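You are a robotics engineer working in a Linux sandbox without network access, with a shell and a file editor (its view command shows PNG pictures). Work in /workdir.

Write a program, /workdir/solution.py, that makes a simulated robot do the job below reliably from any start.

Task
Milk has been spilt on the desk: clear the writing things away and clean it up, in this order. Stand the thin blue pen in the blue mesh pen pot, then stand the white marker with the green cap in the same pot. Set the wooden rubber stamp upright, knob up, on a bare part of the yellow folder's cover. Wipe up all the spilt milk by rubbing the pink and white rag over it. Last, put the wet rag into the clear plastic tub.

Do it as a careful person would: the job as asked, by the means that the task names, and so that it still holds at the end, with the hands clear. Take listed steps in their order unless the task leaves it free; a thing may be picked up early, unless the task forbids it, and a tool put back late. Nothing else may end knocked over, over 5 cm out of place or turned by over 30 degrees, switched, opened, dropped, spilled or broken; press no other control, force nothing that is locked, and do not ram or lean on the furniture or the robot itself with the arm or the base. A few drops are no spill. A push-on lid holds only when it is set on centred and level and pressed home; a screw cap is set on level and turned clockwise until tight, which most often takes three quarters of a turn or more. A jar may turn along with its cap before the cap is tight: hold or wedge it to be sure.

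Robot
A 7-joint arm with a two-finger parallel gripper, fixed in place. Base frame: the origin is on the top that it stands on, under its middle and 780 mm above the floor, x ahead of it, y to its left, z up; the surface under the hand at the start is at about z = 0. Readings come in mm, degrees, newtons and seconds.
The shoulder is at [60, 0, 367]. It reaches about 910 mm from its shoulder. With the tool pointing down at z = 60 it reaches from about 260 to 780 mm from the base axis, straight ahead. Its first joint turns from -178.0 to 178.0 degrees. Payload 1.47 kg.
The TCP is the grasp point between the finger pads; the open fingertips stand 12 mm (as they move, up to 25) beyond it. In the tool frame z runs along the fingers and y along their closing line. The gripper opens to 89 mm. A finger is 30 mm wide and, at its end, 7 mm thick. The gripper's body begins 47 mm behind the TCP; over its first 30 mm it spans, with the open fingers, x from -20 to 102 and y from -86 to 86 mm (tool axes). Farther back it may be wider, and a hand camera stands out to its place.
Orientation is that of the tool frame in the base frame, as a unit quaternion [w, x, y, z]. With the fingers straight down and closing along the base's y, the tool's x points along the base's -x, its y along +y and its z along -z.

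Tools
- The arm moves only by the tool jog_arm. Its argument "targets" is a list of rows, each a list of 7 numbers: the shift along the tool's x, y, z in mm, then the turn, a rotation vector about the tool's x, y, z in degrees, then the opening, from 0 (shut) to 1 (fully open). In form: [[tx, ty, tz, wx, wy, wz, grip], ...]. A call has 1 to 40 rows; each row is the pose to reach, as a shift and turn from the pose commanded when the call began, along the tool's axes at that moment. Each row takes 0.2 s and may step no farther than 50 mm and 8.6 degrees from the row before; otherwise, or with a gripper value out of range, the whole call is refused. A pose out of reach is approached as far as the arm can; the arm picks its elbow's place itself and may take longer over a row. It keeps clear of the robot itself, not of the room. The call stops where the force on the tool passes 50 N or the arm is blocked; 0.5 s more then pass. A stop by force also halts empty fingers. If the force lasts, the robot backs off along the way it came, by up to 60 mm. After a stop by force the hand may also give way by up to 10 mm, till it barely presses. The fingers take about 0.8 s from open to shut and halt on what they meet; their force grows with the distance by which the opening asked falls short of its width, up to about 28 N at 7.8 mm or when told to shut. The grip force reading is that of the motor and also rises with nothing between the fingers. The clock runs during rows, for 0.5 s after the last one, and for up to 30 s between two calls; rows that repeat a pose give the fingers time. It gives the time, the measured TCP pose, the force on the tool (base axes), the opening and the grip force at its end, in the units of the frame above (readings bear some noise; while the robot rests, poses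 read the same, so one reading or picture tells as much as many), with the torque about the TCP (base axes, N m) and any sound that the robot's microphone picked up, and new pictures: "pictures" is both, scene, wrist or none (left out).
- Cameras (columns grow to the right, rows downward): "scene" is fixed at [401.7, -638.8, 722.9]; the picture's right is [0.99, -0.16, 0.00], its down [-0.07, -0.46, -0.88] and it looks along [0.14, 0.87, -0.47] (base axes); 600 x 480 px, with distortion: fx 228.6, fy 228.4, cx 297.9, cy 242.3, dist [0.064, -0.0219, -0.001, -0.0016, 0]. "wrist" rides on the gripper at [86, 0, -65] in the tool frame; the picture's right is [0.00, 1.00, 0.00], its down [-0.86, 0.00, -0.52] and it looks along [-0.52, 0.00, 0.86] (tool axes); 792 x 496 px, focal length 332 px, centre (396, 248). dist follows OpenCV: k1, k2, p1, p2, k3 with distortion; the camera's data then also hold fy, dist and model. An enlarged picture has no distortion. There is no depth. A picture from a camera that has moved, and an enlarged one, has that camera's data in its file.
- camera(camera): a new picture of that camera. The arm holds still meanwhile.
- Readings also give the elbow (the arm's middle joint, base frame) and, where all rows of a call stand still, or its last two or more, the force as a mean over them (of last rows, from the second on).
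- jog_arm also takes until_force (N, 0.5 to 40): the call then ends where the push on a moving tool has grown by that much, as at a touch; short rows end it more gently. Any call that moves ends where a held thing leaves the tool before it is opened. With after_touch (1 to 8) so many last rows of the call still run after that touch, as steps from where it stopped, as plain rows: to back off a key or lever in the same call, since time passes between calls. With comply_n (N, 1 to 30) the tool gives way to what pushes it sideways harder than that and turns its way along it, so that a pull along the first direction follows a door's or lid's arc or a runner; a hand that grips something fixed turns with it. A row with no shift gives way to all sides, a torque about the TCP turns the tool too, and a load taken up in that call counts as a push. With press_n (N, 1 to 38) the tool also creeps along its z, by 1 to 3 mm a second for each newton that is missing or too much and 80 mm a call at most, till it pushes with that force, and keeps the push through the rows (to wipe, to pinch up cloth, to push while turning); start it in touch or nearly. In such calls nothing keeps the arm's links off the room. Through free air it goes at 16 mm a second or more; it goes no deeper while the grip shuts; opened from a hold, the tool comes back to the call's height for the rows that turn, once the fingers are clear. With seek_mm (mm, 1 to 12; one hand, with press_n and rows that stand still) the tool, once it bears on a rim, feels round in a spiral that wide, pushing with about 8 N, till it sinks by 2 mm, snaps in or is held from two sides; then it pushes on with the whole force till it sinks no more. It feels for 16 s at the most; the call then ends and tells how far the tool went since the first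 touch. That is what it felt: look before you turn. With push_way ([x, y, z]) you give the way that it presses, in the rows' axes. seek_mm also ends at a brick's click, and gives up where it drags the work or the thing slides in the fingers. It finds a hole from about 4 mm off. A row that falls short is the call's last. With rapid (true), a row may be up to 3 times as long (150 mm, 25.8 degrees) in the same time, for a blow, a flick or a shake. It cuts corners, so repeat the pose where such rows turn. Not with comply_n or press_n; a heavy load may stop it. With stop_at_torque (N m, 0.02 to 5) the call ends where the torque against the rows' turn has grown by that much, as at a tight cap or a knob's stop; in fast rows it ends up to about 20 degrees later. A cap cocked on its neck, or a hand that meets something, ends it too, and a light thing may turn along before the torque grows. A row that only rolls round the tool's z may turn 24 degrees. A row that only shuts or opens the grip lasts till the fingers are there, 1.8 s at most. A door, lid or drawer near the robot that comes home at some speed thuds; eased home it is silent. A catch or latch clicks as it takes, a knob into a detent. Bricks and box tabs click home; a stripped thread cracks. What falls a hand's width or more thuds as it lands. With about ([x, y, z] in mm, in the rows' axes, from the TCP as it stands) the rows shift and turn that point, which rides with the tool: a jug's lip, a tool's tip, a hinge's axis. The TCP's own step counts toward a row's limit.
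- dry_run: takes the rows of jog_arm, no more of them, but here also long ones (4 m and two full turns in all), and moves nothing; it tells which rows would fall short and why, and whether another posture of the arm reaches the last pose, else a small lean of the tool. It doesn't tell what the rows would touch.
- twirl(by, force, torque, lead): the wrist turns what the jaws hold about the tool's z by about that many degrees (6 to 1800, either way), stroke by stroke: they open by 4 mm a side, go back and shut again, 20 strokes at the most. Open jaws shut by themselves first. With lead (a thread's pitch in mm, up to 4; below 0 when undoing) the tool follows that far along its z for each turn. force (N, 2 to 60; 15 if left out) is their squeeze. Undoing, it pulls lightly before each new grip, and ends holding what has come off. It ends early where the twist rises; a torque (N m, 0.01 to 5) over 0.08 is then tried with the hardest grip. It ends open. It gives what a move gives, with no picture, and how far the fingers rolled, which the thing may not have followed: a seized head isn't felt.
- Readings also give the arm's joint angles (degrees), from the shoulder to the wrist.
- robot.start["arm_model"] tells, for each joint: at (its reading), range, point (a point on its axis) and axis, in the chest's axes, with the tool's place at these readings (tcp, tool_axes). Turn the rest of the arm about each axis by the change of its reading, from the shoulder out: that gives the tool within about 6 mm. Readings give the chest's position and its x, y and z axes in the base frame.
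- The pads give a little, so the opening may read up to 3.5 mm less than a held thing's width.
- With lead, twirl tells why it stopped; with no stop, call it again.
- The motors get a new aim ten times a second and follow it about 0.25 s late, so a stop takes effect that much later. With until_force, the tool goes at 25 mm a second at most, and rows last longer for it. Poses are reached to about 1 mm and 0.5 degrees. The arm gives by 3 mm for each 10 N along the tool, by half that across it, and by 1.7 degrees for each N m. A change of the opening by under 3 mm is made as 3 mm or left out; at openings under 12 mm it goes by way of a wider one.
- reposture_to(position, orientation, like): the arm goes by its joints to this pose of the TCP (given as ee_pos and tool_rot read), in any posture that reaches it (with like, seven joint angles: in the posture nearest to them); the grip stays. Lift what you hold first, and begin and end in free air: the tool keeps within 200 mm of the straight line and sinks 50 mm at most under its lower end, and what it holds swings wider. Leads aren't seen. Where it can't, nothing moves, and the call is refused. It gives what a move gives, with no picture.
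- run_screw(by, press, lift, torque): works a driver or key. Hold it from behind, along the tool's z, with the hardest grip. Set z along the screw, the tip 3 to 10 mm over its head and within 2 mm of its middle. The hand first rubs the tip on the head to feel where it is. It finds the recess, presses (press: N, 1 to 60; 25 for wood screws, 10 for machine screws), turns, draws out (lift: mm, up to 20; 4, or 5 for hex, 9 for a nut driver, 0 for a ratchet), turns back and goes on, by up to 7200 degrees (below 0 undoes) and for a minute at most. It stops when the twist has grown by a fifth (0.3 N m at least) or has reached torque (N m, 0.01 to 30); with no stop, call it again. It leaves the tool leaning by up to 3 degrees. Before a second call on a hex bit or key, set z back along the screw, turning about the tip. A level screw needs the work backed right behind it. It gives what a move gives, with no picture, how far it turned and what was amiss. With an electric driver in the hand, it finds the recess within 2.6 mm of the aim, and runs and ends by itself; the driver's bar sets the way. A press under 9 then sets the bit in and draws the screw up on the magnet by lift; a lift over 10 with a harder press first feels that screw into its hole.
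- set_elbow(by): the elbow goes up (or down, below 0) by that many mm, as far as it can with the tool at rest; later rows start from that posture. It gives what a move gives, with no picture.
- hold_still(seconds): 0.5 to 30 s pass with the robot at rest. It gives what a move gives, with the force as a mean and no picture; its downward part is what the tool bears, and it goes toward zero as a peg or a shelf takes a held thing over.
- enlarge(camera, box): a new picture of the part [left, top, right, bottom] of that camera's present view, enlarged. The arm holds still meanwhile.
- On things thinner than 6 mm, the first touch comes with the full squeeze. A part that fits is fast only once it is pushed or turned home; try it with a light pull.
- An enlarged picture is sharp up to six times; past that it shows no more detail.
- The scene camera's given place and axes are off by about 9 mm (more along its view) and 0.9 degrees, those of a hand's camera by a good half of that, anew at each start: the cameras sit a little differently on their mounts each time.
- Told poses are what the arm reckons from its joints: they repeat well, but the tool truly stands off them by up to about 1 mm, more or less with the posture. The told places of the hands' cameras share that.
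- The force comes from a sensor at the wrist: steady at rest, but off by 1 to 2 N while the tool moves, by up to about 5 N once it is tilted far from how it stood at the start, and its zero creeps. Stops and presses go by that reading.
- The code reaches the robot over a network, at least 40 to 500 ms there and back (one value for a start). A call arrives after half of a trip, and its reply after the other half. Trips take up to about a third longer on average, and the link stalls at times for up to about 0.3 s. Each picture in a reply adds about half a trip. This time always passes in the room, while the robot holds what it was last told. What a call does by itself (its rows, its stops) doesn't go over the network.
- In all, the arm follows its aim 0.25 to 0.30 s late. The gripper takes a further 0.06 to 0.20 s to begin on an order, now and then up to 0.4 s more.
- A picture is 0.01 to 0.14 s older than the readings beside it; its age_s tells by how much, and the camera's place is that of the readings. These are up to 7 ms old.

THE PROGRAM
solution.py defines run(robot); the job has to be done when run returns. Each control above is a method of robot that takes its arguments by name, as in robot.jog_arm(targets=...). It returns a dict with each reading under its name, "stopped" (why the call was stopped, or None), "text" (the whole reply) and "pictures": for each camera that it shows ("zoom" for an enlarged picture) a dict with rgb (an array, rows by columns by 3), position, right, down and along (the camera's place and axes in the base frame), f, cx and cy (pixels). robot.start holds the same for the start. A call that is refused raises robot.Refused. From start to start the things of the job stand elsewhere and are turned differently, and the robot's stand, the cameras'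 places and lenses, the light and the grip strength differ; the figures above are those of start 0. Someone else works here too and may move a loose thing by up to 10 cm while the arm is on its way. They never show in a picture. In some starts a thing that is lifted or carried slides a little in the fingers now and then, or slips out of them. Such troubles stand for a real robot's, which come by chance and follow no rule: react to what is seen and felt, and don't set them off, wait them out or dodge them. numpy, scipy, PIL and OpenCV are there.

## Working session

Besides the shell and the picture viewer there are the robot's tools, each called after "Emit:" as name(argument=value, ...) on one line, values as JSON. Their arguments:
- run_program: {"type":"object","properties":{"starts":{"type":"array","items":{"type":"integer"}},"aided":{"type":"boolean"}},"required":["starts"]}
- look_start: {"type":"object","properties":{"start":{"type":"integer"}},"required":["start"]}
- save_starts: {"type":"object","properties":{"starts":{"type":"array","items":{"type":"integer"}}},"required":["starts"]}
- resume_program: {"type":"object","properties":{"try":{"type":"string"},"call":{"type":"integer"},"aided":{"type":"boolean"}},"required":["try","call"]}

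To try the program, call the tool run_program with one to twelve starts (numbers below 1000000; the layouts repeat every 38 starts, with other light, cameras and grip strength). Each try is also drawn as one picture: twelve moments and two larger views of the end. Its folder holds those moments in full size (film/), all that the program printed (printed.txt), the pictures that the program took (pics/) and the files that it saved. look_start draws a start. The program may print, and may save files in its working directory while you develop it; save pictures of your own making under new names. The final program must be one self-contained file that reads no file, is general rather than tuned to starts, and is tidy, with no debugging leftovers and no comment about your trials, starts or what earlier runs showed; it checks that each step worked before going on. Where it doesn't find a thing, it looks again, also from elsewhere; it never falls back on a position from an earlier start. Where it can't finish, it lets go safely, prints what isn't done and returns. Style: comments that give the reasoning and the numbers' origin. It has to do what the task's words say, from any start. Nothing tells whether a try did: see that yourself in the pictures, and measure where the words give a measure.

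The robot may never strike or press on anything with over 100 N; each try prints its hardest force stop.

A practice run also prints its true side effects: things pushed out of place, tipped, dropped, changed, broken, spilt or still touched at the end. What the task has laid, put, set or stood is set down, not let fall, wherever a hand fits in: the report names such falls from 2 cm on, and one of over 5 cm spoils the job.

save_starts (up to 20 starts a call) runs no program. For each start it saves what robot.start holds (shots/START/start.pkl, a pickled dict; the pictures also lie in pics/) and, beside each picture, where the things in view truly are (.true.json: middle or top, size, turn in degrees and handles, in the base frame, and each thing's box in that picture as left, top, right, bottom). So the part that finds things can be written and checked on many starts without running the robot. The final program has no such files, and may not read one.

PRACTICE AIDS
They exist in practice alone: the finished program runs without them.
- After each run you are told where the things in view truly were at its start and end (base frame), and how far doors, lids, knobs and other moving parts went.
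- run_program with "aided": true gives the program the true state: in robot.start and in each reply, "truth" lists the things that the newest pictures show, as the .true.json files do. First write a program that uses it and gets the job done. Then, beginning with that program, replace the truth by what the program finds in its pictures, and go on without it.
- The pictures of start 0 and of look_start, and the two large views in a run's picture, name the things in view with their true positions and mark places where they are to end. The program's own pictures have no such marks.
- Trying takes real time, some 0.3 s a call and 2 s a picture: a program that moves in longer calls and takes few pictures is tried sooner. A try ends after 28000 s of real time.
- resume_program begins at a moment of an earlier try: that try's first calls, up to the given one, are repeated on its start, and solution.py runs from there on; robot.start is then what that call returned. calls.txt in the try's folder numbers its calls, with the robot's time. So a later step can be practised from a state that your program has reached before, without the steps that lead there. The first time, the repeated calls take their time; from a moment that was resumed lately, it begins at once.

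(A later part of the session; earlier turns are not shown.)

```bash
cd /workdir && cat src/p8* src/p9*
```

```text
# ----------------------------------------------------------------------------------
# The job
# ----------------------------------------------------------------------------------

def by_block(grip):
    """Whether the held thing's axis runs along the closing line."""
    return abs(grip.rot[1, 2]) > 0.9


class Job:
    def __init__(self, robot):
        self.robot, self.arm = robot, Arm(robot)
        self.eyes = Eyes(robot, self.arm)
        self.stale = True       # whether the desk has to be surveyed before going on
        self.held = None        # the thing in the fingers, and its pose in tool axes
        self.grip = None
        self.misfits = 0        # how often it has failed to touch down since it was taken
        self.missed = {}        # where each thing has last been missed
        self.rubbed = np.False_     # where the rag has been over the desk both ways
        self.rubs, self.wiped = 0, False

    @property
    def scene(self):
        return self.eyes.scene

    def review(self, point, with_hand=True):
        """Glances for whatever has been moved meanwhile, and returns the views.

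        The fixed camera often shows what the fingers hide. If a survey has put a thing that
        seemed gone back at the same place, the survey is believed from then on.
        """
        scene, close = self.scene, [self.eyes.snap()] if with_hand else []
        fixed = self.eyes.watched(point)
        for thing, pose in list(scene.poses.items()):
            believed = thing in self.missed and length(self.missed[thing] - pose.pos) < 4
            if believed or thing in scene.lost or not scene.has_moved(thing, close, fixed):
                continue
            if not (thing is POT and scene.follow_pot(close + fixed, fixed)):
                self.missed[thing] = pose.pos
                raise Trouble(f"the {thing.name} is no longer where it was")
        return close + fixed

    def need(self, *things):
        for thing in things:
            if thing in self.scene.lost:
                if self.eyes.misses > 2:      # the load may be what hides it
                    self.set_aside()
                raise Trouble(f"the {thing.name} is nowhere to be seen")
        if self.scene.milk is None:
            raise Trouble("no spilt milk is to be seen")

    def barred(self, pose, words):
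        """Notes a pose that the hand has failed to get to, and gives the trouble to raise."""
        self.scene.barred.append(pose)
        return Trouble(words)

    # Holding

    def hold(self, thing, grip):
        """Notes what is held. Shutting has drawn its axis into the plane between the pads."""
        if not by_block(grip):
            grip = Pose(grip.pos * [1, 0, 1], frame(grip.rot[:, 2] * [1, 0, 1], grip.rot[:, 1]))
        self.held, self.grip, self.arm.load = thing, grip, carried(grip, thing.spheres)

    def still_holds(self):
        """The pads give up to 3.5 mm, and a clip or a slanting hold adds a few."""
        return self.held.radius < self.arm.width < 2 * self.held.radius + 14

    def check_held(self):
        if not self.still_holds():
            raise Trouble(f"the {self.held.name} isn't in the fingers")

    def let_go(self, opening):
        self.arm.set_jaws(opening)
        self.held, self.misfits, self.arm.load, self.arm.limp = None, 0, NO_LOAD, False

    def measure_grip(self, views):
        """Sees whether the held thing has swung about the closing line, or slid in the pads."""
        thing, tool, grip = self.held, self.arm.pose, self.grip
        if thing is RAG or by_block(grip):
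            return
        views = [view.showing_load() for view in views]
        self.scene.prepare(thing, views)
        axis = grip.rot[:, 2]
        place = ((fingertip(0) - 8) * UP - grip.pos) @ axis
        pinched = grip.pos + place * axis

        def doubt(poses):
            """One view lacks depth. The axis stays in the pads, near its old slant or plumb."""
            local = compose(invert(tool), poses)
            seen_from_thing = apply(local.rot.mT, pinched - local.pos)
            hanging = angle_between(poses.rot[..., 2], math.copysign(1, place) * UP)
            change = np.abs(seen_from_thing[:, 2] - place) \
                + np.minimum(angle_between(local.rot[..., 2], axis), hanging)
            return 0.004 * change + 0.005 * length(level(seen_from_thing)) ** 2

        reach = 24 if thing is STAMP else 60
        swing, along = combinations(np.arange(-100.0, 101, 2), np.arange(-reach, reach + 1, 4))
        turns = turn([0, 1, 0], swing)
        starts = Pose(pinched + apply(turns, np.outer(along - place, axis)), turns @ grip.rot)
        found = fit(thing, compose(tool, starts), views,
                    freedoms([[2], [0.7], [2]] * tool.rot.T, [2 * tool.rot[:, 1]]), doubt=doubt)
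        # It has to beat the unchanged grip clearly, given the cameras' remaining error of 2 mm.
        now, errors = compose(tool, grip), np.stack(combinations(*[[-2, 0, 2]] * 3), -1)
        unchanged = score(thing, spread(now.pos + errors, now.rot[None]), views).max()
        if found.score > max(unchanged + 0.13, thing.sure - 0.15):
            self.hold(thing, compose(invert(tool), found.pose))

    # Pen, marker and stamp

    def choose_grip(self, thing, destination):
        """The grip that is best for both taking the thing and putting it down; and its opening.

        The fingers open wider than the thing by a margin. That is narrowed while the best grip is
        poor (over 5), and only where there is none at all do they squeeze in.
        From a tight spot it may first have to be laid aside, by whatever grip there is room for.
        That detour costs more than the poorest hold (15), so it is only made where it has to be.
        """
        scene, least, choice, detour = self.scene, np.inf, None, 20
        for margin, narrowness, enough in ((22, 0.0, 5), (13, 1.5, np.inf), (8, 0.0, np.inf)):
            opening, squeeze = 2 * thing.radius + margin, margin < 10
            options = plans(scene, grips(scene, thing, opening, squeeze), HOVER, self.arm.joints)
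            for number, plan in enumerate(options[:12]):
                if number >= 3 and least < detour:
                    break
                grip = compose(invert(plan.pose), scene.poses[thing])
                for put_down, cost in ((destination, narrowness), (aside, narrowness + detour)):
                    ends = plans(scene, put_down(scene, thing, grip, opening), thing.rise,
                                 plan.joints, 90)
                    cost += plan.cost + 0.5 * ends[0].cost if ends else np.inf
                    if cost < least:
                        least, choice = cost, (plan, opening)
                    if ends:
                        break
            if least < enough:
                break
        if choice is None:
            raise Trouble(f"the {thing.name} can't be reached")
        return choice

    def still_good(self, plan, candidates):
        """The plan's pose as a fresh look has it; None if that is blocked now or far off."""
        if plan.index >= len(candidates.cost):
            return None
        pose = pick(candidates.poses, plan.index)
        same = length(pose.pos - plan.pose.pos) < 20 and np.trace(pose.rot.T @ plan.pose.rot) > 2.93
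        return pose if same and candidates.cost[plan.index] < plan.cost + 3 else None

    def check_way(self, thing, pose, opening):
        """Looks whether the hand still fits at a grip, and gives the views."""
        views = self.review(pose.pos)
        if hand_gap(self.scene.solids(thing, FOLDER), pose, opening) < -BRUSH:
            raise Trouble(f"something has come into the way of the {thing.name}")
        return views

    def reach_for(self, thing, plan, opening):
        """Brings the hand to just over a grip, and gives the views of its last look.

        Something may be put in the way at any time. So the hand first stops above all loose
        things (the pen stands 145 mm high in the pot), looks, and feels its way down from there.
        Close beside its stand the robot won't come straight down, so there it keeps farther out.
        """
        arm, pose = self.arm, plan.pose
        if gap(STAND, pose.pos[None], 0) < 45:
            plan = plan._replace(pose=shifted(pose, 20 * unit(level(pose.pos))))
        arm.set_jaws(opening)
        if not arm.come_over(plan, HOVER, 185, self.scene.solids()):
            raise self.barred(pose, f"there is no way to the {thing.name}")
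        self.check_way(thing, pose, opening)
        arm.go(shifted(plan.pose, HOVER * UP), until_force=5)
        return self.check_way(thing, pose, opening)

    def take(self, thing, destination):
        arm, scene = self.arm, self.scene
        plan, opening = self.choose_grip(thing, destination)
        pose = plan.pose
        self.reach_for(thing, plan, opening)
        lies_low = pose.pos[2] - tip_drop(pose.rot, opening) < scene.ground(thing) + 1.5
        if arm.touch_down(pose, 3 if lies_low else 0) > 5:
            raise self.barred(pose, f"the fingers met something over the {thing.name}")
        arm.set_jaws(0)
        scene.earlier.pop(thing, None)
        self.hold(thing, compose(invert(arm.pose), scene.poses.pop(thing)))
        self.check_held()
        gripped = arm.pose
        arm.go(*arm.way_up(HOVER), speed=90)
        self.check_held()
        try:
            views = self.review(arm.pose.pos)
        except Trouble:      # what is out of its place may be caught in the fingers as well
            arm.touch_down(gripped, 0)
            self.release(None, opening, HOVER)
            raise
        self.measure_grip(views)

    def bring_over(self, destination, target, opening):
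        """Carries the held thing over its place, and gives the pose to sink to."""
        arm, scene, thing = self.arm, self.scene, self.held
        for _ in range(6):
            options = plans(scene, destination(scene, thing, self.grip, opening), thing.rise,
                            arm.joints, 90)
            if not options:
                if target is not None:      # to be taken up again by another grip
                    self.set_aside()
                raise Trouble(f"the {thing.name} can't be put down as it was held")
            plan = self.eyes.in_plain_view(options, thing.rise)
            if not arm.carry(plan, thing.rise, scene.solids()):
                scene.barred.append(plan.pose)
                continue
            self.check_held()
            self.measure_grip(self.review(plan.pose.pos))
            pose = self.still_good(plan, destination(scene, thing, self.grip, opening))
            if pose is not None:
                arm.go(shifted(pose, thing.rise * UP))
                return pose
        raise Trouble(f"the {thing.name} can't be brought over its place")

    def release(self, target, opening, rise):
        """Lets go and draws back, once the fixed camera shows that the target is still there."""
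        arm, scene = self.arm, self.scene
        self.check_held()
        if target is not None:      # the hand's camera is too close now to make it out
            aimed_at = scene.poses[target].pos
            self.review(aimed_at, with_hand=False)
            if length(scene.poses[target].pos - aimed_at) > 15:
                raise Trouble(f"the {target.name} has moved away")
        if self.held is not RAG:
            scene.poses[self.held] = compose(arm.pose, self.grip)
        self.let_go(opening)
        arm.go(shifted(arm.pose, rise * UP), speed=65)
        arm.set_jaws(FULL_OPENING)

    def put(self, destination, target):
        """Sets the held thing down. If that fails twice, it may sit otherwise than is believed."""
        thing, opening = self.held, 2 * self.held.radius + 20
        if self.misfits >= 2:
            self.set_aside()
            raise Trouble(f"the {thing.name} has to be taken anew")
        pose = self.bring_over(destination, target, opening)
        if not self.arm.set_down(pose):
            self.misfits += 1
            raise self.barred(pose, f"the {thing.name} doesn't touch down where it should")
        self.release(target, opening, 70)

    def place(self, thing, destination, target, arrived):
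        """Takes a thing to its place, unless it is there already, and looks whether it stays."""
        scene = self.scene
        if self.held is None:
            if arrived(thing):
                return
            self.take(thing, destination)
        self.put(destination, target)
        views = self.eyes.look_at(at_height(scene.poses[thing].pos, 60))
        seen = [each for each in RIGID
                if each in (target, thing) and views and scene.search(each, views)]
        if thing not in seen or not arrived(thing):
            raise Trouble(f"the {thing.name} isn't seen where it belongs")

    def stand_pen(self):
        self.need(PEN, POT)
        self.place(PEN, into_pot, POT, self.scene.in_pot)

    def stand_marker(self):
        self.need(MARKER, POT)
        self.place(MARKER, into_pot, POT, self.scene.in_pot)

    def set_stamp(self):
        self.need(STAMP)
        self.place(STAMP, onto_cover, FOLDER, self.scene.on_bare_cover)

    # Rag and milk

    def check_rag(self, views):
        if self.scene.rag_has_moved(views):
            raise Trouble("the rag is no longer where it was")

    def pinch_rag(self):
        """Gathers a fold between the fingers and lifts the rag until it hangs free."""
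        arm, scene, opening = self.arm, self.scene, 70.0
        if scene.rag is None:
            raise Trouble("the rag is nowhere to be seen")
        options = plans(scene, pinches(scene, opening), HOVER, arm.joints)
        if not options:
            raise Trouble("the rag can't be reached")
        pose = options[0].pose
        self.check_rag(self.reach_for(RAG, options[0], opening))
        arm.follow(pose, until_force=12)
        self.check_rag(self.review(pose.pos))
        arm.set_jaws(0)
        self.held, arm.load, arm.limp = RAG, RAG.spheres, True
        self.check_held()
        arm.go(shifted(arm.pose, RAG.rise * UP), speed=90)
        self.check_held()

    def lay_rag(self, destination, target=None):
        """Lowers the hanging rag slowly, so that it folds up under the fingers."""
        pose = self.bring_over(destination, target, 40.0)
        self.arm.go(shifted(pose, 60 * UP), speed=50)
        self.arm.follow(pose, until_force=6)
        self.release(target, 40.0, 110)

    def rub(self, wet):
        """Lands the rag beside the wet and rubs two zigzags that cross; tells if it found a way."""
        arm, scene, chart = self.arm, self.scene, self.scene.chart
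        if self.held is None:
            self.pinch_rag()
        area = chart.points[chart.grown(wet, 10)]
        sweep = best_sweep(scene, area, wet, arm.joints)
        if sweep is None:
            return False
        landing, joints = sweep.landing(wet)
        if not arm.travel(joints, scene.solids()):
            raise Trouble("there is no way to the spill")
        self.check_held()
        self.review(sweep.hub)
        now = sweep.landing(wet)
        if now is None or length(now[0] - landing) > 1:
            raise Trouble("something has come into the way of the rag")
        arm.go(shifted(sweep.poses(landing), 38 * UP), speed=60)
        arm.touch_down(shifted(sweep.poses(landing), 2 * UP), 3)
        self.rubs, crossed = self.rubs + 1, True
        for angle in bearing(sweep.hub) + np.array([0, 90]):
            self.check_held()
            self.review(sweep.hub)
            path = sweep.strokes(area, angle)
            arm.wipe(sweep.poses(path), scene.solids())
            crossed = crossed & chart.swept(path, 18)      # the rag cleans about 25 mm to each side
        # Whether its fringe has cleaned what the fingers can't get to is left to the eye.
        self.rubbed = self.rubbed | (crossed if (crossed & wet).sum() > 0.2 * wet.sum() else wet)
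        arm.go(shifted(arm.pose, RAG.rise * UP), speed=90)
        self.check_held()
        return True

    def wipe_milk(self):
        """A thin film hardly shows: all of the spill is rubbed, and then whatever still shows."""
        self.need()
        scene = self.scene
        while not self.wiped:
            seen = self.eyes.look_for_milk()
            scene.milk = scene.milk | seen
            wet = seen | scene.chart.opened(scene.milk & ~self.rubbed, 3)
            if wet.any() and self.rubs < 10 and self.rub(wet):
                continue
            if seen.any() or not self.rubs:
                raise Trouble("there is milk that the rag doesn't get to")
            self.wiped = True

    def stow_rag(self):
        self.need(TUB)
        scene = self.scene
        if self.held is None:
            if scene.rag_in_tub(scene.survey):
                return
            self.pinch_rag()
        self.lay_rag(into_tub, TUB)
        views = self.eyes.look_at(scene.poses[TUB].pos + 30 * UP)
        if not (views and scene.search(TUB, views) and scene.rag_in_tub(views)):
            raise Trouble("the rag isn't seen in the tub")

    # Mending what went wrong

    def recover(self):
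        """Gets the hand up and clear, with whatever it truly holds, ready for a fresh survey."""
        arm = self.arm
        self.stale = True
        for _ in range(2):      # the load may also slip out on the way up
            if self.held is not None and not self.still_holds():
                self.let_go(max(arm.width + 15, 25))
            # From 290 mm on, even a pen that hangs by its end clears what stands in the pot.
            rise = (220 if self.held is None else 290) - arm.pose.pos[2]
            if rise > 5:
                arm.follow(*arm.way_up(rise), speed=90)
        if self.held is None:
            arm.set_jaws(FULL_OPENING)

    def persist(self, step, attempts=10):
        """Tries a step until it has been seen to work; tells whether it did.

        A picture that shows too little can upset the arithmetic; that calls for a new look too.
        """
        for _ in range(attempts):
            try:
                if self.stale:
                    self.eyes.survey(self.held)
                    self.stale = False
                step()
                return True
            except (Trouble, self.robot.Refused, ValueError, LookupError, cv2.error) as trouble:
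                print(f"Trying again: {trouble}")
                self.recover()
        return False

    def set_aside(self):
        """Empties the hand onto the free desk, which it feels for: the load may have shifted."""
        if self.held is RAG:
            self.lay_rag(rag_aside)
        elif self.held is not None:
            opening = 2 * self.held.radius + 20
            self.arm.touch_down(self.bring_over(aside, None, opening), 35)
            self.release(None, opening, 70)

    def give_up(self):
        """Leaves the hand empty and clear. A wet rag is best left in the tub."""
        if self.held is RAG and self.rubs:
            self.persist(self.stow_rag, 2)
        if self.held is not None:
            self.persist(self.set_aside, 3)


def run(robot):
    job = Job(robot)
    steps = [("stand the pen in the pot", job.stand_pen),
             ("stand the marker in the pot", job.stand_marker),
             ("set the stamp on the folder", job.set_stamp),
             ("wipe up the milk", job.wipe_milk),
             ("put the rag into the tub", job.stow_rag)]
    # The second round begins with a fresh survey, and acts only where something no longer holds.
    for _ in range(2):
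        job.stale = True
        for number, (_, step) in enumerate(steps):
            if not job.persist(step):
                job.give_up()
                print("Not done: " + "; ".join(words for words, _ in steps[number:]))
                return
    print("The job is done.")
```

```bash
cd /workdir && cat src/p3*; cat dev/replay.py; cat dev/x_log.py
```

```text
# ----------------------------------------------------------------------------------
# Pictures
# ----------------------------------------------------------------------------------

def lookup(image, pixels):
    """The image's values at these (column, row) places; 0 outside it."""
    flat = pixels.reshape(-1, 2).astype(np.float32)
    if not len(flat):
        return np.zeros(pixels.shape[:-1] + image.shape[2:], image.dtype)
    # cv2.remap wants a map of two dimensions, each below 32767.
    padded = np.resize(flat, (math.ceil(len(flat) / 1024), 1024, 2))
    values = cv2.remap(image, padded, None, cv2.INTER_LINEAR).reshape((-1,) + image.shape[2:])
    return values[:len(flat)].reshape(pixels.shape[:-1] + image.shape[2:])


def blur(image, sigma):
    return cv2.GaussianBlur(image, (0, 0), sigma)


class Chart:
    """A square grid laid over the desk, for redrawing pictures as seen from straight above."""

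    def __init__(self, centre, half, step):
        self.step = step
        self.corner = level(centre) - [half, half, 0]
        ticks = np.arange(0, 2 * half + step / 2, step)
        x, y = np.meshgrid(ticks, ticks)
        self.points = self.corner + np.stack([x, y, np.zeros_like(x)], -1)

    def point(self, column, row):
        return self.corner + self.step * np.stack([column, row, np.zeros_like(row)], -1)

    def cell(self, points):
        return (points - self.corner)[..., :2] / self.step

    def disc(self, diameter):
        size = 2 * round(diameter / self.step / 2) + 1
        return cv2.getStructuringElement(cv2.MORPH_ELLIPSE, (size, size))

    def grown(self, mask, by):
        """The mask with its outline moved outward by so many mm; inward, if below 0."""
        change = cv2.dilate if by > 0 else cv2.erode
        return change(mask.astype(np.uint8), self.disc(2 * abs(by))) > 0

    def opened(self, mask, radius):
        return self.grown(self.grown(mask, -radius), radius)

    def closed(self, mask, radius):
        return self.grown(self.grown(mask, radius), -radius)

    def hull(self, mask):
        corners = cv2.convexHull(np.argwhere(mask)[:, ::-1].astype(np.int32))
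        return cv2.fillConvexPoly(np.zeros(mask.shape, np.uint8), corners, 1) > 0

    def swept(self, path, radius):
        """The cells within a radius of the line through these points."""
        cells = np.round(self.cell(path)).astype(np.int32)
        line = cv2.polylines(np.zeros(self.points.shape[:2], np.uint8), [cells], False, 1)
        return self.grown(line, radius)

    def area(self, mask):
        return mask.sum() * self.step ** 2

    def depth(self, mask):
        """How far each cell lies inside the mask."""
        return ndimage.distance_transform_edt(mask) * self.step


def ramp(x, zero, one):
    """0 at the first limit and 1 at the second, level beyond both."""
    return np.clip((x - zero) / (one - zero), 0, 1)


# How far a pixel has each colour, from red = log(R/G) and yellow = log(G/B), both 0 on the
# white paper, and light, which is 0 on the brighter parts of the picture. Measured (red,
# yellow): pen and pot (-0.27, -0.38), cap (-0.6, 0.64), folder (0.32, 1.45), wood (0.3, 0.57),
# tub (0.11, 0.03), milk (-0.01, 0.07), the rag's pink (0.5, -0.15) and ivory (0.04, 0.12),
# the desk cloth's cream (0.12, 0.28), brown (0.35, 0.3) and orange (0.26, 0.62).
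COLOURS = {
    "blue": lambda red, yellow, light: ramp(yellow, -0.02, -0.26) * ramp(red, 0.05, -0.08),
    "green": lambda red, yellow, light: ramp(red, -0.15, -0.45) * ramp(yellow, 0.05, 0.25),
    "yellow": lambda red, yellow, light: (ramp(yellow - 2 * red, 0.3, 0.5) * ramp(yellow, 0.7, 0.95)
                                          * ramp(red, 0.02, 0.12)),
    "wood": lambda red, yellow, light: (ramp(yellow, 0.33, 0.45) * ramp(red, 0.16, 0.22)
                                        * ramp(yellow - 2 * red, 0.42, 0.26)),
    "lilac": lambda red, yellow, light: (ramp(yellow - red, 0.1, -0.04) * ramp(yellow, 0.24, 0.08)
                                         * ramp(red, 0.04, 0.08) * ramp(red, 0.33, 0.22)),
    "pink": lambda red, yellow, light: (ramp(red, 0.2, 0.35) * ramp(yellow, 0.08, -0.02)
                                        * ramp(light, -1.3, -0.9)),
    "white": lambda red, yellow, light: (ramp(np.abs(red), 0.13, 0.07) * ramp(yellow, 0.23, 0.16)
                                         * ramp(yellow, -0.14, -0.06) * ramp(light, -1.1, -0.7)),
    "ivory": lambda red, yellow, light: (ramp(yellow, 0.01, 0.07) * ramp(yellow - red, -0.04, 0.02)
                                         * COLOURS["white"](red, yellow, light)),
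    "milky": lambda red, yellow, light: (ramp(yellow, 0.19, 0.14) * ramp(yellow, -0.12, -0.06)
                                         * ramp(red, 0.25, 0.2) * ramp(light, -1.6, -1.2)),
    "dark": lambda red, yellow, light: (ramp(np.abs(red), 0.2, 0.1) * ramp(light, -0.5, -0.85)
                                        * ramp(np.abs(yellow), 0.3, 0.18)),
    "smooth": lambda red, yellow, light: ramp(blur(np.abs(light - blur(light, 3)), 3), 0.045, 0.02),
    "cloth": lambda red, yellow, light: ramp(red, 0.04, 0.09) * ramp(yellow, 0.14, 0.22),
}


class View:
    """One picture with its camera; the hulls round the robot and its load are blanked out."""

    def __init__(self, picture, robot=(), load=()):
        self.rgb = np.asarray(picture["rgb"], np.uint8)
        self.focal, self.middle = picture["f"], np.array([picture["cx"], picture["cy"]])
        self.told_axes = np.stack([picture[k] for k in ("right", "down", "along")], -1)
        self.told_place = np.array(picture["position"], float)
        self.robot, self.load = robot, load
        self.correct(np.zeros(6), np.zeros(2))

    def showing_load(self):
        view = copy.copy(self)
        view.load, view.maps = (), {}
        return view

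    def correct(self, mount, cast):
        """Sets the camera's mounting error (shift, and turn in degrees) and its colour cast."""
        self.place = self.told_place + self.told_axes @ mount[:3]
        self.axes = self.told_axes @ Rotation.from_rotvec(mount[3:], degrees=True).as_matrix()
        self.mount, self.cast, self.maps = mount, cast, {}

    def pixel(self, points):
        local = (points - self.place) @ self.axes
        return self.middle - 0.5 + self.focal * local[..., :2] / np.maximum(local[..., 2:], 1.0)

    def ray(self, pixels):
        local = (np.asarray(pixels, float) + 0.5 - self.middle) / self.focal
        return np.concatenate([local, np.ones_like(local[..., :1])], -1) @ self.axes.T

    def on_plane(self, pixels, z=0.0):
        rays = self.ray(pixels)
        return self.place + rays * (z - self.place[2]) / np.minimum(rays[..., 2:], -1e-3)

    def sample(self, image, points):
        return lookup(image, self.pixel(points))

    def logs(self):
        """log(R/G), log(G/B) and the log of the brightness; a slight blur tames the grain."""
        logs = np.log(blur(self.rgb.astype(np.float32), 0.7) + 2)
        return np.dstack([logs[..., 0] - logs[..., 1], logs[..., 1] - logs[..., 2], logs.mean(2)])

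    def colour(self, name):
        """A map of how far each pixel has the colour; black pixels have none but "dark"."""
        if name not in self.maps:
            red, yellow, light = np.moveaxis(self.logs, -1, 0)
            share = COLOURS[name](red - self.cast[0], yellow - self.cast[1],
                                  light - np.percentile(light[::4, ::4], 90))
            if name != "dark":
                share = share * ramp(self.rgb.max(2), 18.0, 34.0)
            self.maps[name] = (share * self.clear).astype(np.float32)
        return self.maps[name]

    def unlike(self, others):
        """How far each pixel differs from what other views show at the same spot of the desk.

        Gives the least and the mean of that, as maps; a spot that none of them shows gets 0.3.
        """
        rows, columns = np.mgrid[0.5:self.rgb.shape[0]:2, 0.5:self.rgb.shape[1]:2]
        pixels = np.dstack([columns, rows])
        spots = self.on_plane(pixels)
        own, clear = lookup(self.logs, pixels), lookup(self.clear, pixels)
        least, total, count = np.ones_like(clear), np.full_like(clear, 0.03), 0.1
        for other in others:
            both = (clear * other.sample(other.clear, spots) > 0.99).astype(np.float32)
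            change = (own - other.sample(other.logs, spots)) * both[..., None]
            change[..., :2] -= (self.cast - other.cast) * both[..., None]
            # Exposure and the arm's soft shadow change the brightness of wide areas.
            change[..., 2] -= blur(change[..., 2], 14) / (blur(both, 14) + 1e-3)
            unlike = ramp(blur(length(blur(change, 0.8)), 1.0), 0.07, 0.18)
            least = np.where(both > 0, np.minimum(least, unlike), least)
            total, count = total + both * unlike, count + both
        return [cv2.resize(each.astype(np.float32), self.rgb.shape[1::-1])
                for each in (np.minimum(least, total / count), total / count)]

    def mark_raised_wood(self, survey, first_survey):
        """Adds the colour "raised wood": wood where other views show something else on the desk.

        The cloth's orange has the stamp's colour, but it lies flat and looks alike from all sides.
        A stamp that has fallen over is low as well; but it is new to its place.
        """
        least, mean = self.unlike([view for view in survey if length(view.place - self.place) > 60])
        # The least misses where the stamp overlaps itself; the mean also marks what it hides.
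        raised = (least + mean) / 2
        if survey is not first_survey:      # cloth that has been uncovered is new too, but flat
            raised = np.maximum(raised, np.minimum(self.unlike(first_survey)[0], 3 * mean))
        self.maps["raised wood"] = self.colour("wood") * raised

    @property
    def clear(self):
        """1 where the picture shows the room, 0 where it is blanked out."""
        if "clear" not in self.maps:
            self.maps["clear"] = mask = np.ones(self.rgb.shape[:2], np.float32)
            for corners in (*self.robot, *self.load):
                pixels = np.round(np.clip(self.pixel(corners), -2e4, 2e4)).astype(np.int32)
                cv2.fillConvexPoly(mask, cv2.convexHull(pixels), 0.0)
        return self.maps["clear"]


def matched_pixels(first, second, chart):
    """Pixels of two views that show the same spots, matched in their redrawn top views."""
    greys, seen = [], True
    for view in (first, second):
        grey = np.log(view.sample(view.rgb.astype(np.float32).mean(2), chart.points) + 8)
        # Taking out the local mean makes the match blind to shadows and exposure.
        grey = blur(grey, 1.0) - blur(grey, 12)
        greys.append(np.clip(128 + 200 * grey, 0, 255).astype(np.uint8))
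        seen = seen & (view.sample(view.clear, chart.points) > 0.99)
    seen = cv2.erode(seen.astype(np.uint8), chart.disc(50))
    corners = cv2.goodFeaturesToTrack(greys[0], 250, 0.08, 10, mask=seen, blockSize=9)
    if corners is None:
        return np.zeros((0, 2)), np.zeros((0, 2))
    flow = dict(winSize=(21, 21), maxLevel=3)
    there, found, misfit = cv2.calcOpticalFlowPyrLK(greys[0], greys[1], corners, None, **flow)
    back = cv2.calcOpticalFlowPyrLK(greys[1], greys[0], there, None, **flow)[0]
    good = ((found > 0) & (misfit < 14) & (length(back - corners) < 0.4))[:, 0]
    return (first.pixel(chart.point(*corners[good, 0].T)),
            second.pixel(chart.point(*there[good, 0].T)))


def calibrate(views, pairs, chart, doubt):
    """The mounting error of the views' camera: it makes the pairs agree on the desk's pattern.

    doubt is its stated size (mm, degrees), which holds the fit where matches are few.
    Also returns how many matches agree.
    """
    matches = [(a, b, *matched_pixels(a, b, chart)) for a, b in pairs]

    def misfit(mount):
        for view in views:
            view.correct(mount, view.cast)
        errors = [(a.on_plane(in_a) - b.on_plane(in_b))[:, :2].ravel()
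                  for a, b, in_a, in_b in matches]
        return np.concatenate(errors + [mount / np.repeat(doubt, 3)])

    mount = views[0].mount
    # Matches on things above the desk disagree; a narrowing robust loss drops them.
    for scale in (8.0, 3.0, 1.2, 0.5):
        mount = optimize.least_squares(misfit, mount, loss="cauchy", f_scale=scale,
                                       x_scale=[1, 1, 1, 0.1, 0.1, 0.1], max_nfev=25).x
    return mount, int((np.abs(misfit(mount)) < 1).sum() / 2)


def cast_between(views, known, points):
    """The colour cast of the views' camera, from spots that views of a known cast show as well."""
    changes = []
    for a, b in itertools.product(views, known):
        both = points[a.sample(a.clear, points) * b.sample(b.clear, points) > 0.99]
        changes.append((a.sample(a.logs, both) - b.sample(b.logs, both))[:, :2] + b.cast)
    return np.median(np.vstack(changes + [np.zeros((1, 2))]), 0)
# replays a logged run against given sources; hooks may be added by the caller
import glob,pickle,sys,cv2,numpy as np
def load(src='/workdir/src'):
    G={}
    text=''.join(open(f).read() for f in sorted(glob.glob(src+'/p*.py')))
    name='/workdir/tmp/all_%s.py'%src.strip('/').split('/')[-1]; open(name,'w').write(text)
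    exec(compile(text,name,'exec'),G); return G
class End(BaseException): pass
class Fake:
    class Refused(Exception): pass
    def __init__(s,prefix):
        s.L=pickle.load(open(sorted(glob.glob(f'/workdir/runs/{prefix}'))[-1]+'/log.pkl','rb')); s.i=0; s.n=0; s.truth={}
        s.start=s.dec(s.L[0][2])
    def dec(s,r):
        r=dict(r); r['pictures']={k:dict(p,rgb=cv2.imdecode(p['rgb'],1)) for k,p in r['pictures'].items()}
        for t in r.get('truth') or []: s.truth[t['name']]=t
        return r
    def __getattr__(s,name):
        def call(**kw):
            s.i+=1
            if s.i>=len(s.L) or s.L[s.i][0]!=name: raise End(f'diverged at {s.i} {name}')
            r=s.L[s.i][2]
            if isinstance(r,str): raise s.Refused(r)
            s.n+=1
            return s.dec(r)
        return call


# ---- development add-on: logs calls, compares estimates with the truth, saves replies ----
import pickle, time, traceback
_NAMES = {PEN: ('pen', 0), MARKER: ('marker pen', 0), POT: ('pen pot', 0), TUB: ('clear tub', 90), STAMP: ('rubber stamp', 0)}
_TRUTH, _LOG, _LINES, _print = {}, [], [], print
def print(*a, **k):
    line = ' '.join(map(str, a))
    _LINES.append(line)
    if line[:3] in ('Try', 'Not', 'The', 'Tra'):
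        _print(line[:150])

np.set_printoptions(precision=1, suppress=True, linewidth=200)


class _Spy:
    def __init__(self, robot):
        self._r, self.start, self.Refused, self.n = robot, robot.start, robot.Refused, 0
        self._keep('start', {}, robot.start)

    def _keep(self, name, kw, r):
        d = dict(r)
        d['pictures'] = {k: dict(p, rgb=cv2.imencode('.png', np.asarray(p['rgb'], np.uint8))[1]) for k, p in (r.get('pictures') or {}).items() }
        _LOG.append((name, kw, d))
        for t in r.get('truth') or []:
            old = _TRUTH.get(t['name'])
            if old is not None and length(np.array(old['centre']) - t['centre']) > 4 and t['name'] in ('pen', 'pen pot', 'marker pen', 'clear tub', 'rubber stamp', 'yellow folder'):
                print(f"      TRUTH {t['name']} {old['centre']} -> {t['centre']}")
            _TRUTH[t['name']] = t

    def __getattr__(self, name):
        def call(**kw):
            try:
                r = getattr(self._r, name)(**kw)
            except self.Refused as e:
                print(f'   ? {name} REFUSED {e}')
                _LOG.append((name, kw, str(e)))
                raise
            self.n += 1
            self._keep(name, kw, r)
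            extra = {k: v for k, v in kw.items() if k not in ('targets', 'position', 'orientation', 'like', 'camera')}
            if 'ee_pos' in r and name not in ('camera', 'dry_run'):
                print(f"  {self.n:3d} t{r.get('t', 0):.0f} {name[:7]} {len(kw.get('targets', [])) or ''} {extra or ''} {np.array(r['ee_pos'])} F{np.array(r['ft_force'])} w{r['gripper_width']} {(r['stopped'] or '')[:90]} {r.get('sound') or r.get('sounds') or ''}")
            else:
                print(f"  {self.n:3d} {name} {r.get('would fall short', '')}")
            return r
        return call


def _centre(thing, pose):
    return pose.pos + {POT: 49, TUB: 30, STAMP: 39}.get(thing, 0) * pose.rot[:, 2]

_best = Scene.best_fit
def _logged_best(self, thing, views):
    t0 = time.process_time()
    best = _best(self, thing, views)
    t = _TRUTH.get(_NAMES[thing][0])
    text = ''
    if best.pose is not None:
        centre = _centre(thing, best.pose)
        text = f"at {centre} z{np.round(best.pose.rot[:, 2], 2).tolist()}" + (f" err {centre - t['centre']}" if t else '')
    print(f"      fit {thing.name} {len(views)}v {best.score:.2f} {text} {time.process_time() - t0:.1f}s")
    return best
Scene.best_fit = _logged_best

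_moved = Scene.has_moved
def _logged_moved(self, thing, close, fixed):
    out = _moved(self, thing, close, fixed)
    if out:
        text = ''
        if thing is not FOLDER:
            pose = pick(self.poses[thing], None)
            text = f"{[(round(float(score(thing, pose, [v])[0]), 2), round(float(share_in_view(thing, pose, v)[0]), 2)) for v in close + fixed]} change {[round(float(change_since(thing, pose, v, self.earlier[thing])[0]), 2) for v in fixed if self.earlier.get(thing)]}"
            t = _TRUTH.get(_NAMES[thing][0])
            text += f" err {_centre(thing, self.poses[thing]) - t['centre']}" if t else ''
        print(f"      MOVED {thing.name} {text}")
    return out
Scene.has_moved = _logged_moved

_measure = Job.measure_grip
def _logged_measure(self, views):
    before = self.grip
    _measure(self, views)
    if self.held is RAG: return
    thing, tool = self.held, self.arm.pose
    t = _TRUTH.get(_NAMES[thing][0])
    views = [v.showing_load() for v in views]
    self.scene.prepare(thing, views)
    P = pick(compose(tool, self.grip), None)
    each = [(score(thing, P, [v]), share_in_view(thing, P, v)) for v in views]
    print(f"      grip {thing.name} {_centre(thing, self.grip)} z{np.round(self.grip.rot[:, 2], 2).tolist()} {[(round(float(a[0]), 2), round(float(b[0]), 2)) for a, b in each]}" + (f" truth {(t['centre'] - tool.pos) @ tool.rot}" if t else '') + (f' REGRIP from {_centre(thing, before)}' if before is not self.grip else ''))
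Job.measure_grip = _logged_measure

_seen = Scene.milk_seen
def _logged_seen(self, views):
    out = _seen(self, views)
    print('      milk seen', len(views), 'views', [(self.chart.points[p].mean(0)[:2].round().tolist(), int(self.chart.area(p))) for p in patches(out)])
    return out
Scene.milk_seen = _logged_seen

_strokes = Sweep.strokes
def _logged_strokes(self, area, angle):
    out = _strokes(self, area, angle)
    lean = self.poses(self.hub).rot[:, 2]
    print(f"      strokes {len(out)} hub {self.hub} tilt {angle_between(lean, -UP):.0f} az {bearing(lean):.0f} joints {self.joints.round()} drawn in {length(out[1:-1] - zigzag(area, angle)).max():.0f}")
    return out
Sweep.strokes = _logged_strokes

_right = Eyes.set_right
def _logged_right(self, camera, views, mount, cast, agreeing):
    print('      calibration', camera, np.round(mount, 2).tolist(), np.round(cast.astype(float), 2).tolist(), agreeing)
    _right(self, camera, views, mount, cast, agreeing)
Eyes.set_right = _logged_right

for _class, _names in ((Eyes, ['survey']), (Job, ['take', 'put', 'choose_grip', 'recover', 'pinch_rag', 'rub', 'stow_rag', 'set_aside'])):
    for _name in _names:
        def _wrap(f, _name=_name):
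            def g(self, *a, **k):
                print(f"== {_name} {' '.join(getattr(x, 'name', '') for x in a)}")
                out = f(self, *a, **k)
                if _name == 'survey':
                    area = lambda m: None if m is None else f'{self.scene.chart.points[m].mean(0)} {m.sum() * 6.25:.0f}'
                    print('      milk', area(self.scene.milk), 'rag', area(self.scene.rag))
                if _name == 'choose_grip':
                    print(f"      cost {out[0].cost:.1f} opening {out[1]} tilt {angle_between(out[0].pose.rot[:, 2], -UP):.0f} joints {np.round(out[0].joints)}")
                return out
            return g
        setattr(_class, _name, _wrap(getattr(_class, _name)))

_recover = Job.recover
def _traced_recover(self):
    import sys
    if not isinstance(sys.exc_info()[1], Trouble):
        print(traceback.format_exc())
    _recover(self)
Job.recover = _traced_recover

_run = run
def run(robot):
    t0 = time.process_time()
    try:
        _run(_Spy(robot))
    except Exception:
        print(traceback.format_exc()); _print(traceback.format_exc()[-600:])
    finally:
        print('cpu', time.process_time() - t0)
        open('log.txt', 'w').write('\n'.join(_LINES) + '\n')
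        pickle.dump(_LOG, open('log.pkl', 'wb'))
```

```bash
cd /workdir && ls -l --time-style=full-iso runs/046_start5045 runs/046_start5045/pics | awk '{print $5,$7,$9}' | sed -n '1,12p;50,70p'; for r in runs/046_*; do echo $r $(stat -c '%y' $r/calls.txt | cut -c12-19) $(tail -1 $r/calls.txt); done; ulimit -a | egrep 'mem|cpu|proc'; ps aux --sort=-rss | head -8
```

```text
  
  
1057 00:00:00.000000000 calls.txt
4096 09:33:39.892179408 film
1484490 00:00:00.000000000 film.png
4096 09:33:28.317573853 pics
108 09:33:08.704178093 printed.txt
120743 09:31:19.700818309 solution.py
  
  
  
271 00:00:00.000000000 000_scene.json
197 00:00:00.000000000 053_wrist.json
618973 00:00:00.000000000 053_wrist.png
197 00:00:00.000000000 055_wrist.json
575588 00:00:00.000000000 055_wrist.png
193 00:00:00.000000000 057_zoom.json
418958 00:00:00.000000000 057_zoom.png
197 00:00:00.000000000 059_wrist.json
590573 00:00:00.000000000 059_wrist.png
198 00:00:00.000000000 062_wrist.json
591033 00:00:00.000000000 062_wrist.png
193 00:00:00.000000000 063_zoom.json
419798 00:00:00.000000000 063_zoom.png
199 00:00:00.000000000 065_wrist.json
585015 00:00:00.000000000 065_wrist.png
197 00:00:00.000000000 068_wrist.json
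579991 00:00:00.000000000 068_wrist.png
193 00:00:00.000000000 069_zoom.json
418203 00:00:00.000000000 069_zoom.png
runs/046_start5042 00:00:00 263 402.7 s enlarge
runs/046_start5043 00:00:00 298 457.7 s enlarge
runs/046_start5044 00:00:00 276 445.3 s enlarge
runs/046_start5045 00:00:00 56 99.8 s enlarge
runs/046_start5046 00:00:00 269 450.7 s enlarge
runs/046_start5047 00:00:00 255 398.3 s enlarge
runs/046_start5048 00:00:00 266 450.0 s enlarge
runs/046_start5049 00:00:00 253 407.2 s enlarge
runs/046_start5050 00:00:00 253 376.4 s enlarge
runs/046_start5051 00:00:00 287 426.8 s enlarge
max locked memory           (kbytes, -l) 8192
max memory size             (kbytes, -m) unlimited
cpu time                   (seconds, -t) unlimited
max user processes                  (-u) 15873
virtual memory              (kbytes, -v) unlimited
USER       PID %CPU %MEM    VSZ   RSS TTY      STAT START   TIME COMMAND
root         1  0.5  0.3  68016 15488 ?        S<Ll Dec27   5:17 /process_api --firecracker-init --addr 0.0.0.0:2024 --max-ws-buffer-size 32768 --block-local-connections --log-vsock-port 5002 --control-vsock-port 5001 --listen-vsock-port 2024 --tcp-readiness-only --auth-required
agent    30856  0.0  0.1   7112  4192 ?        R    09:49   0:00 ps aux --sort=-rss
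agent      444  0.0  0.0   6144  3664 ?        Ss   Dec27   0:01 bash /dev/fd/3
agent    30808  0.0  0.0   6144  3400 ?        S    09:49   0:00 bash /dev/fd/3
agent    30857  0.0  0.0   7696  3236 ?        S    09:49   0:00 head -8
agent    30809  0.0  0.0   5884  3172 ?        S    09:49   0:00 bash /dev/fd/3
```

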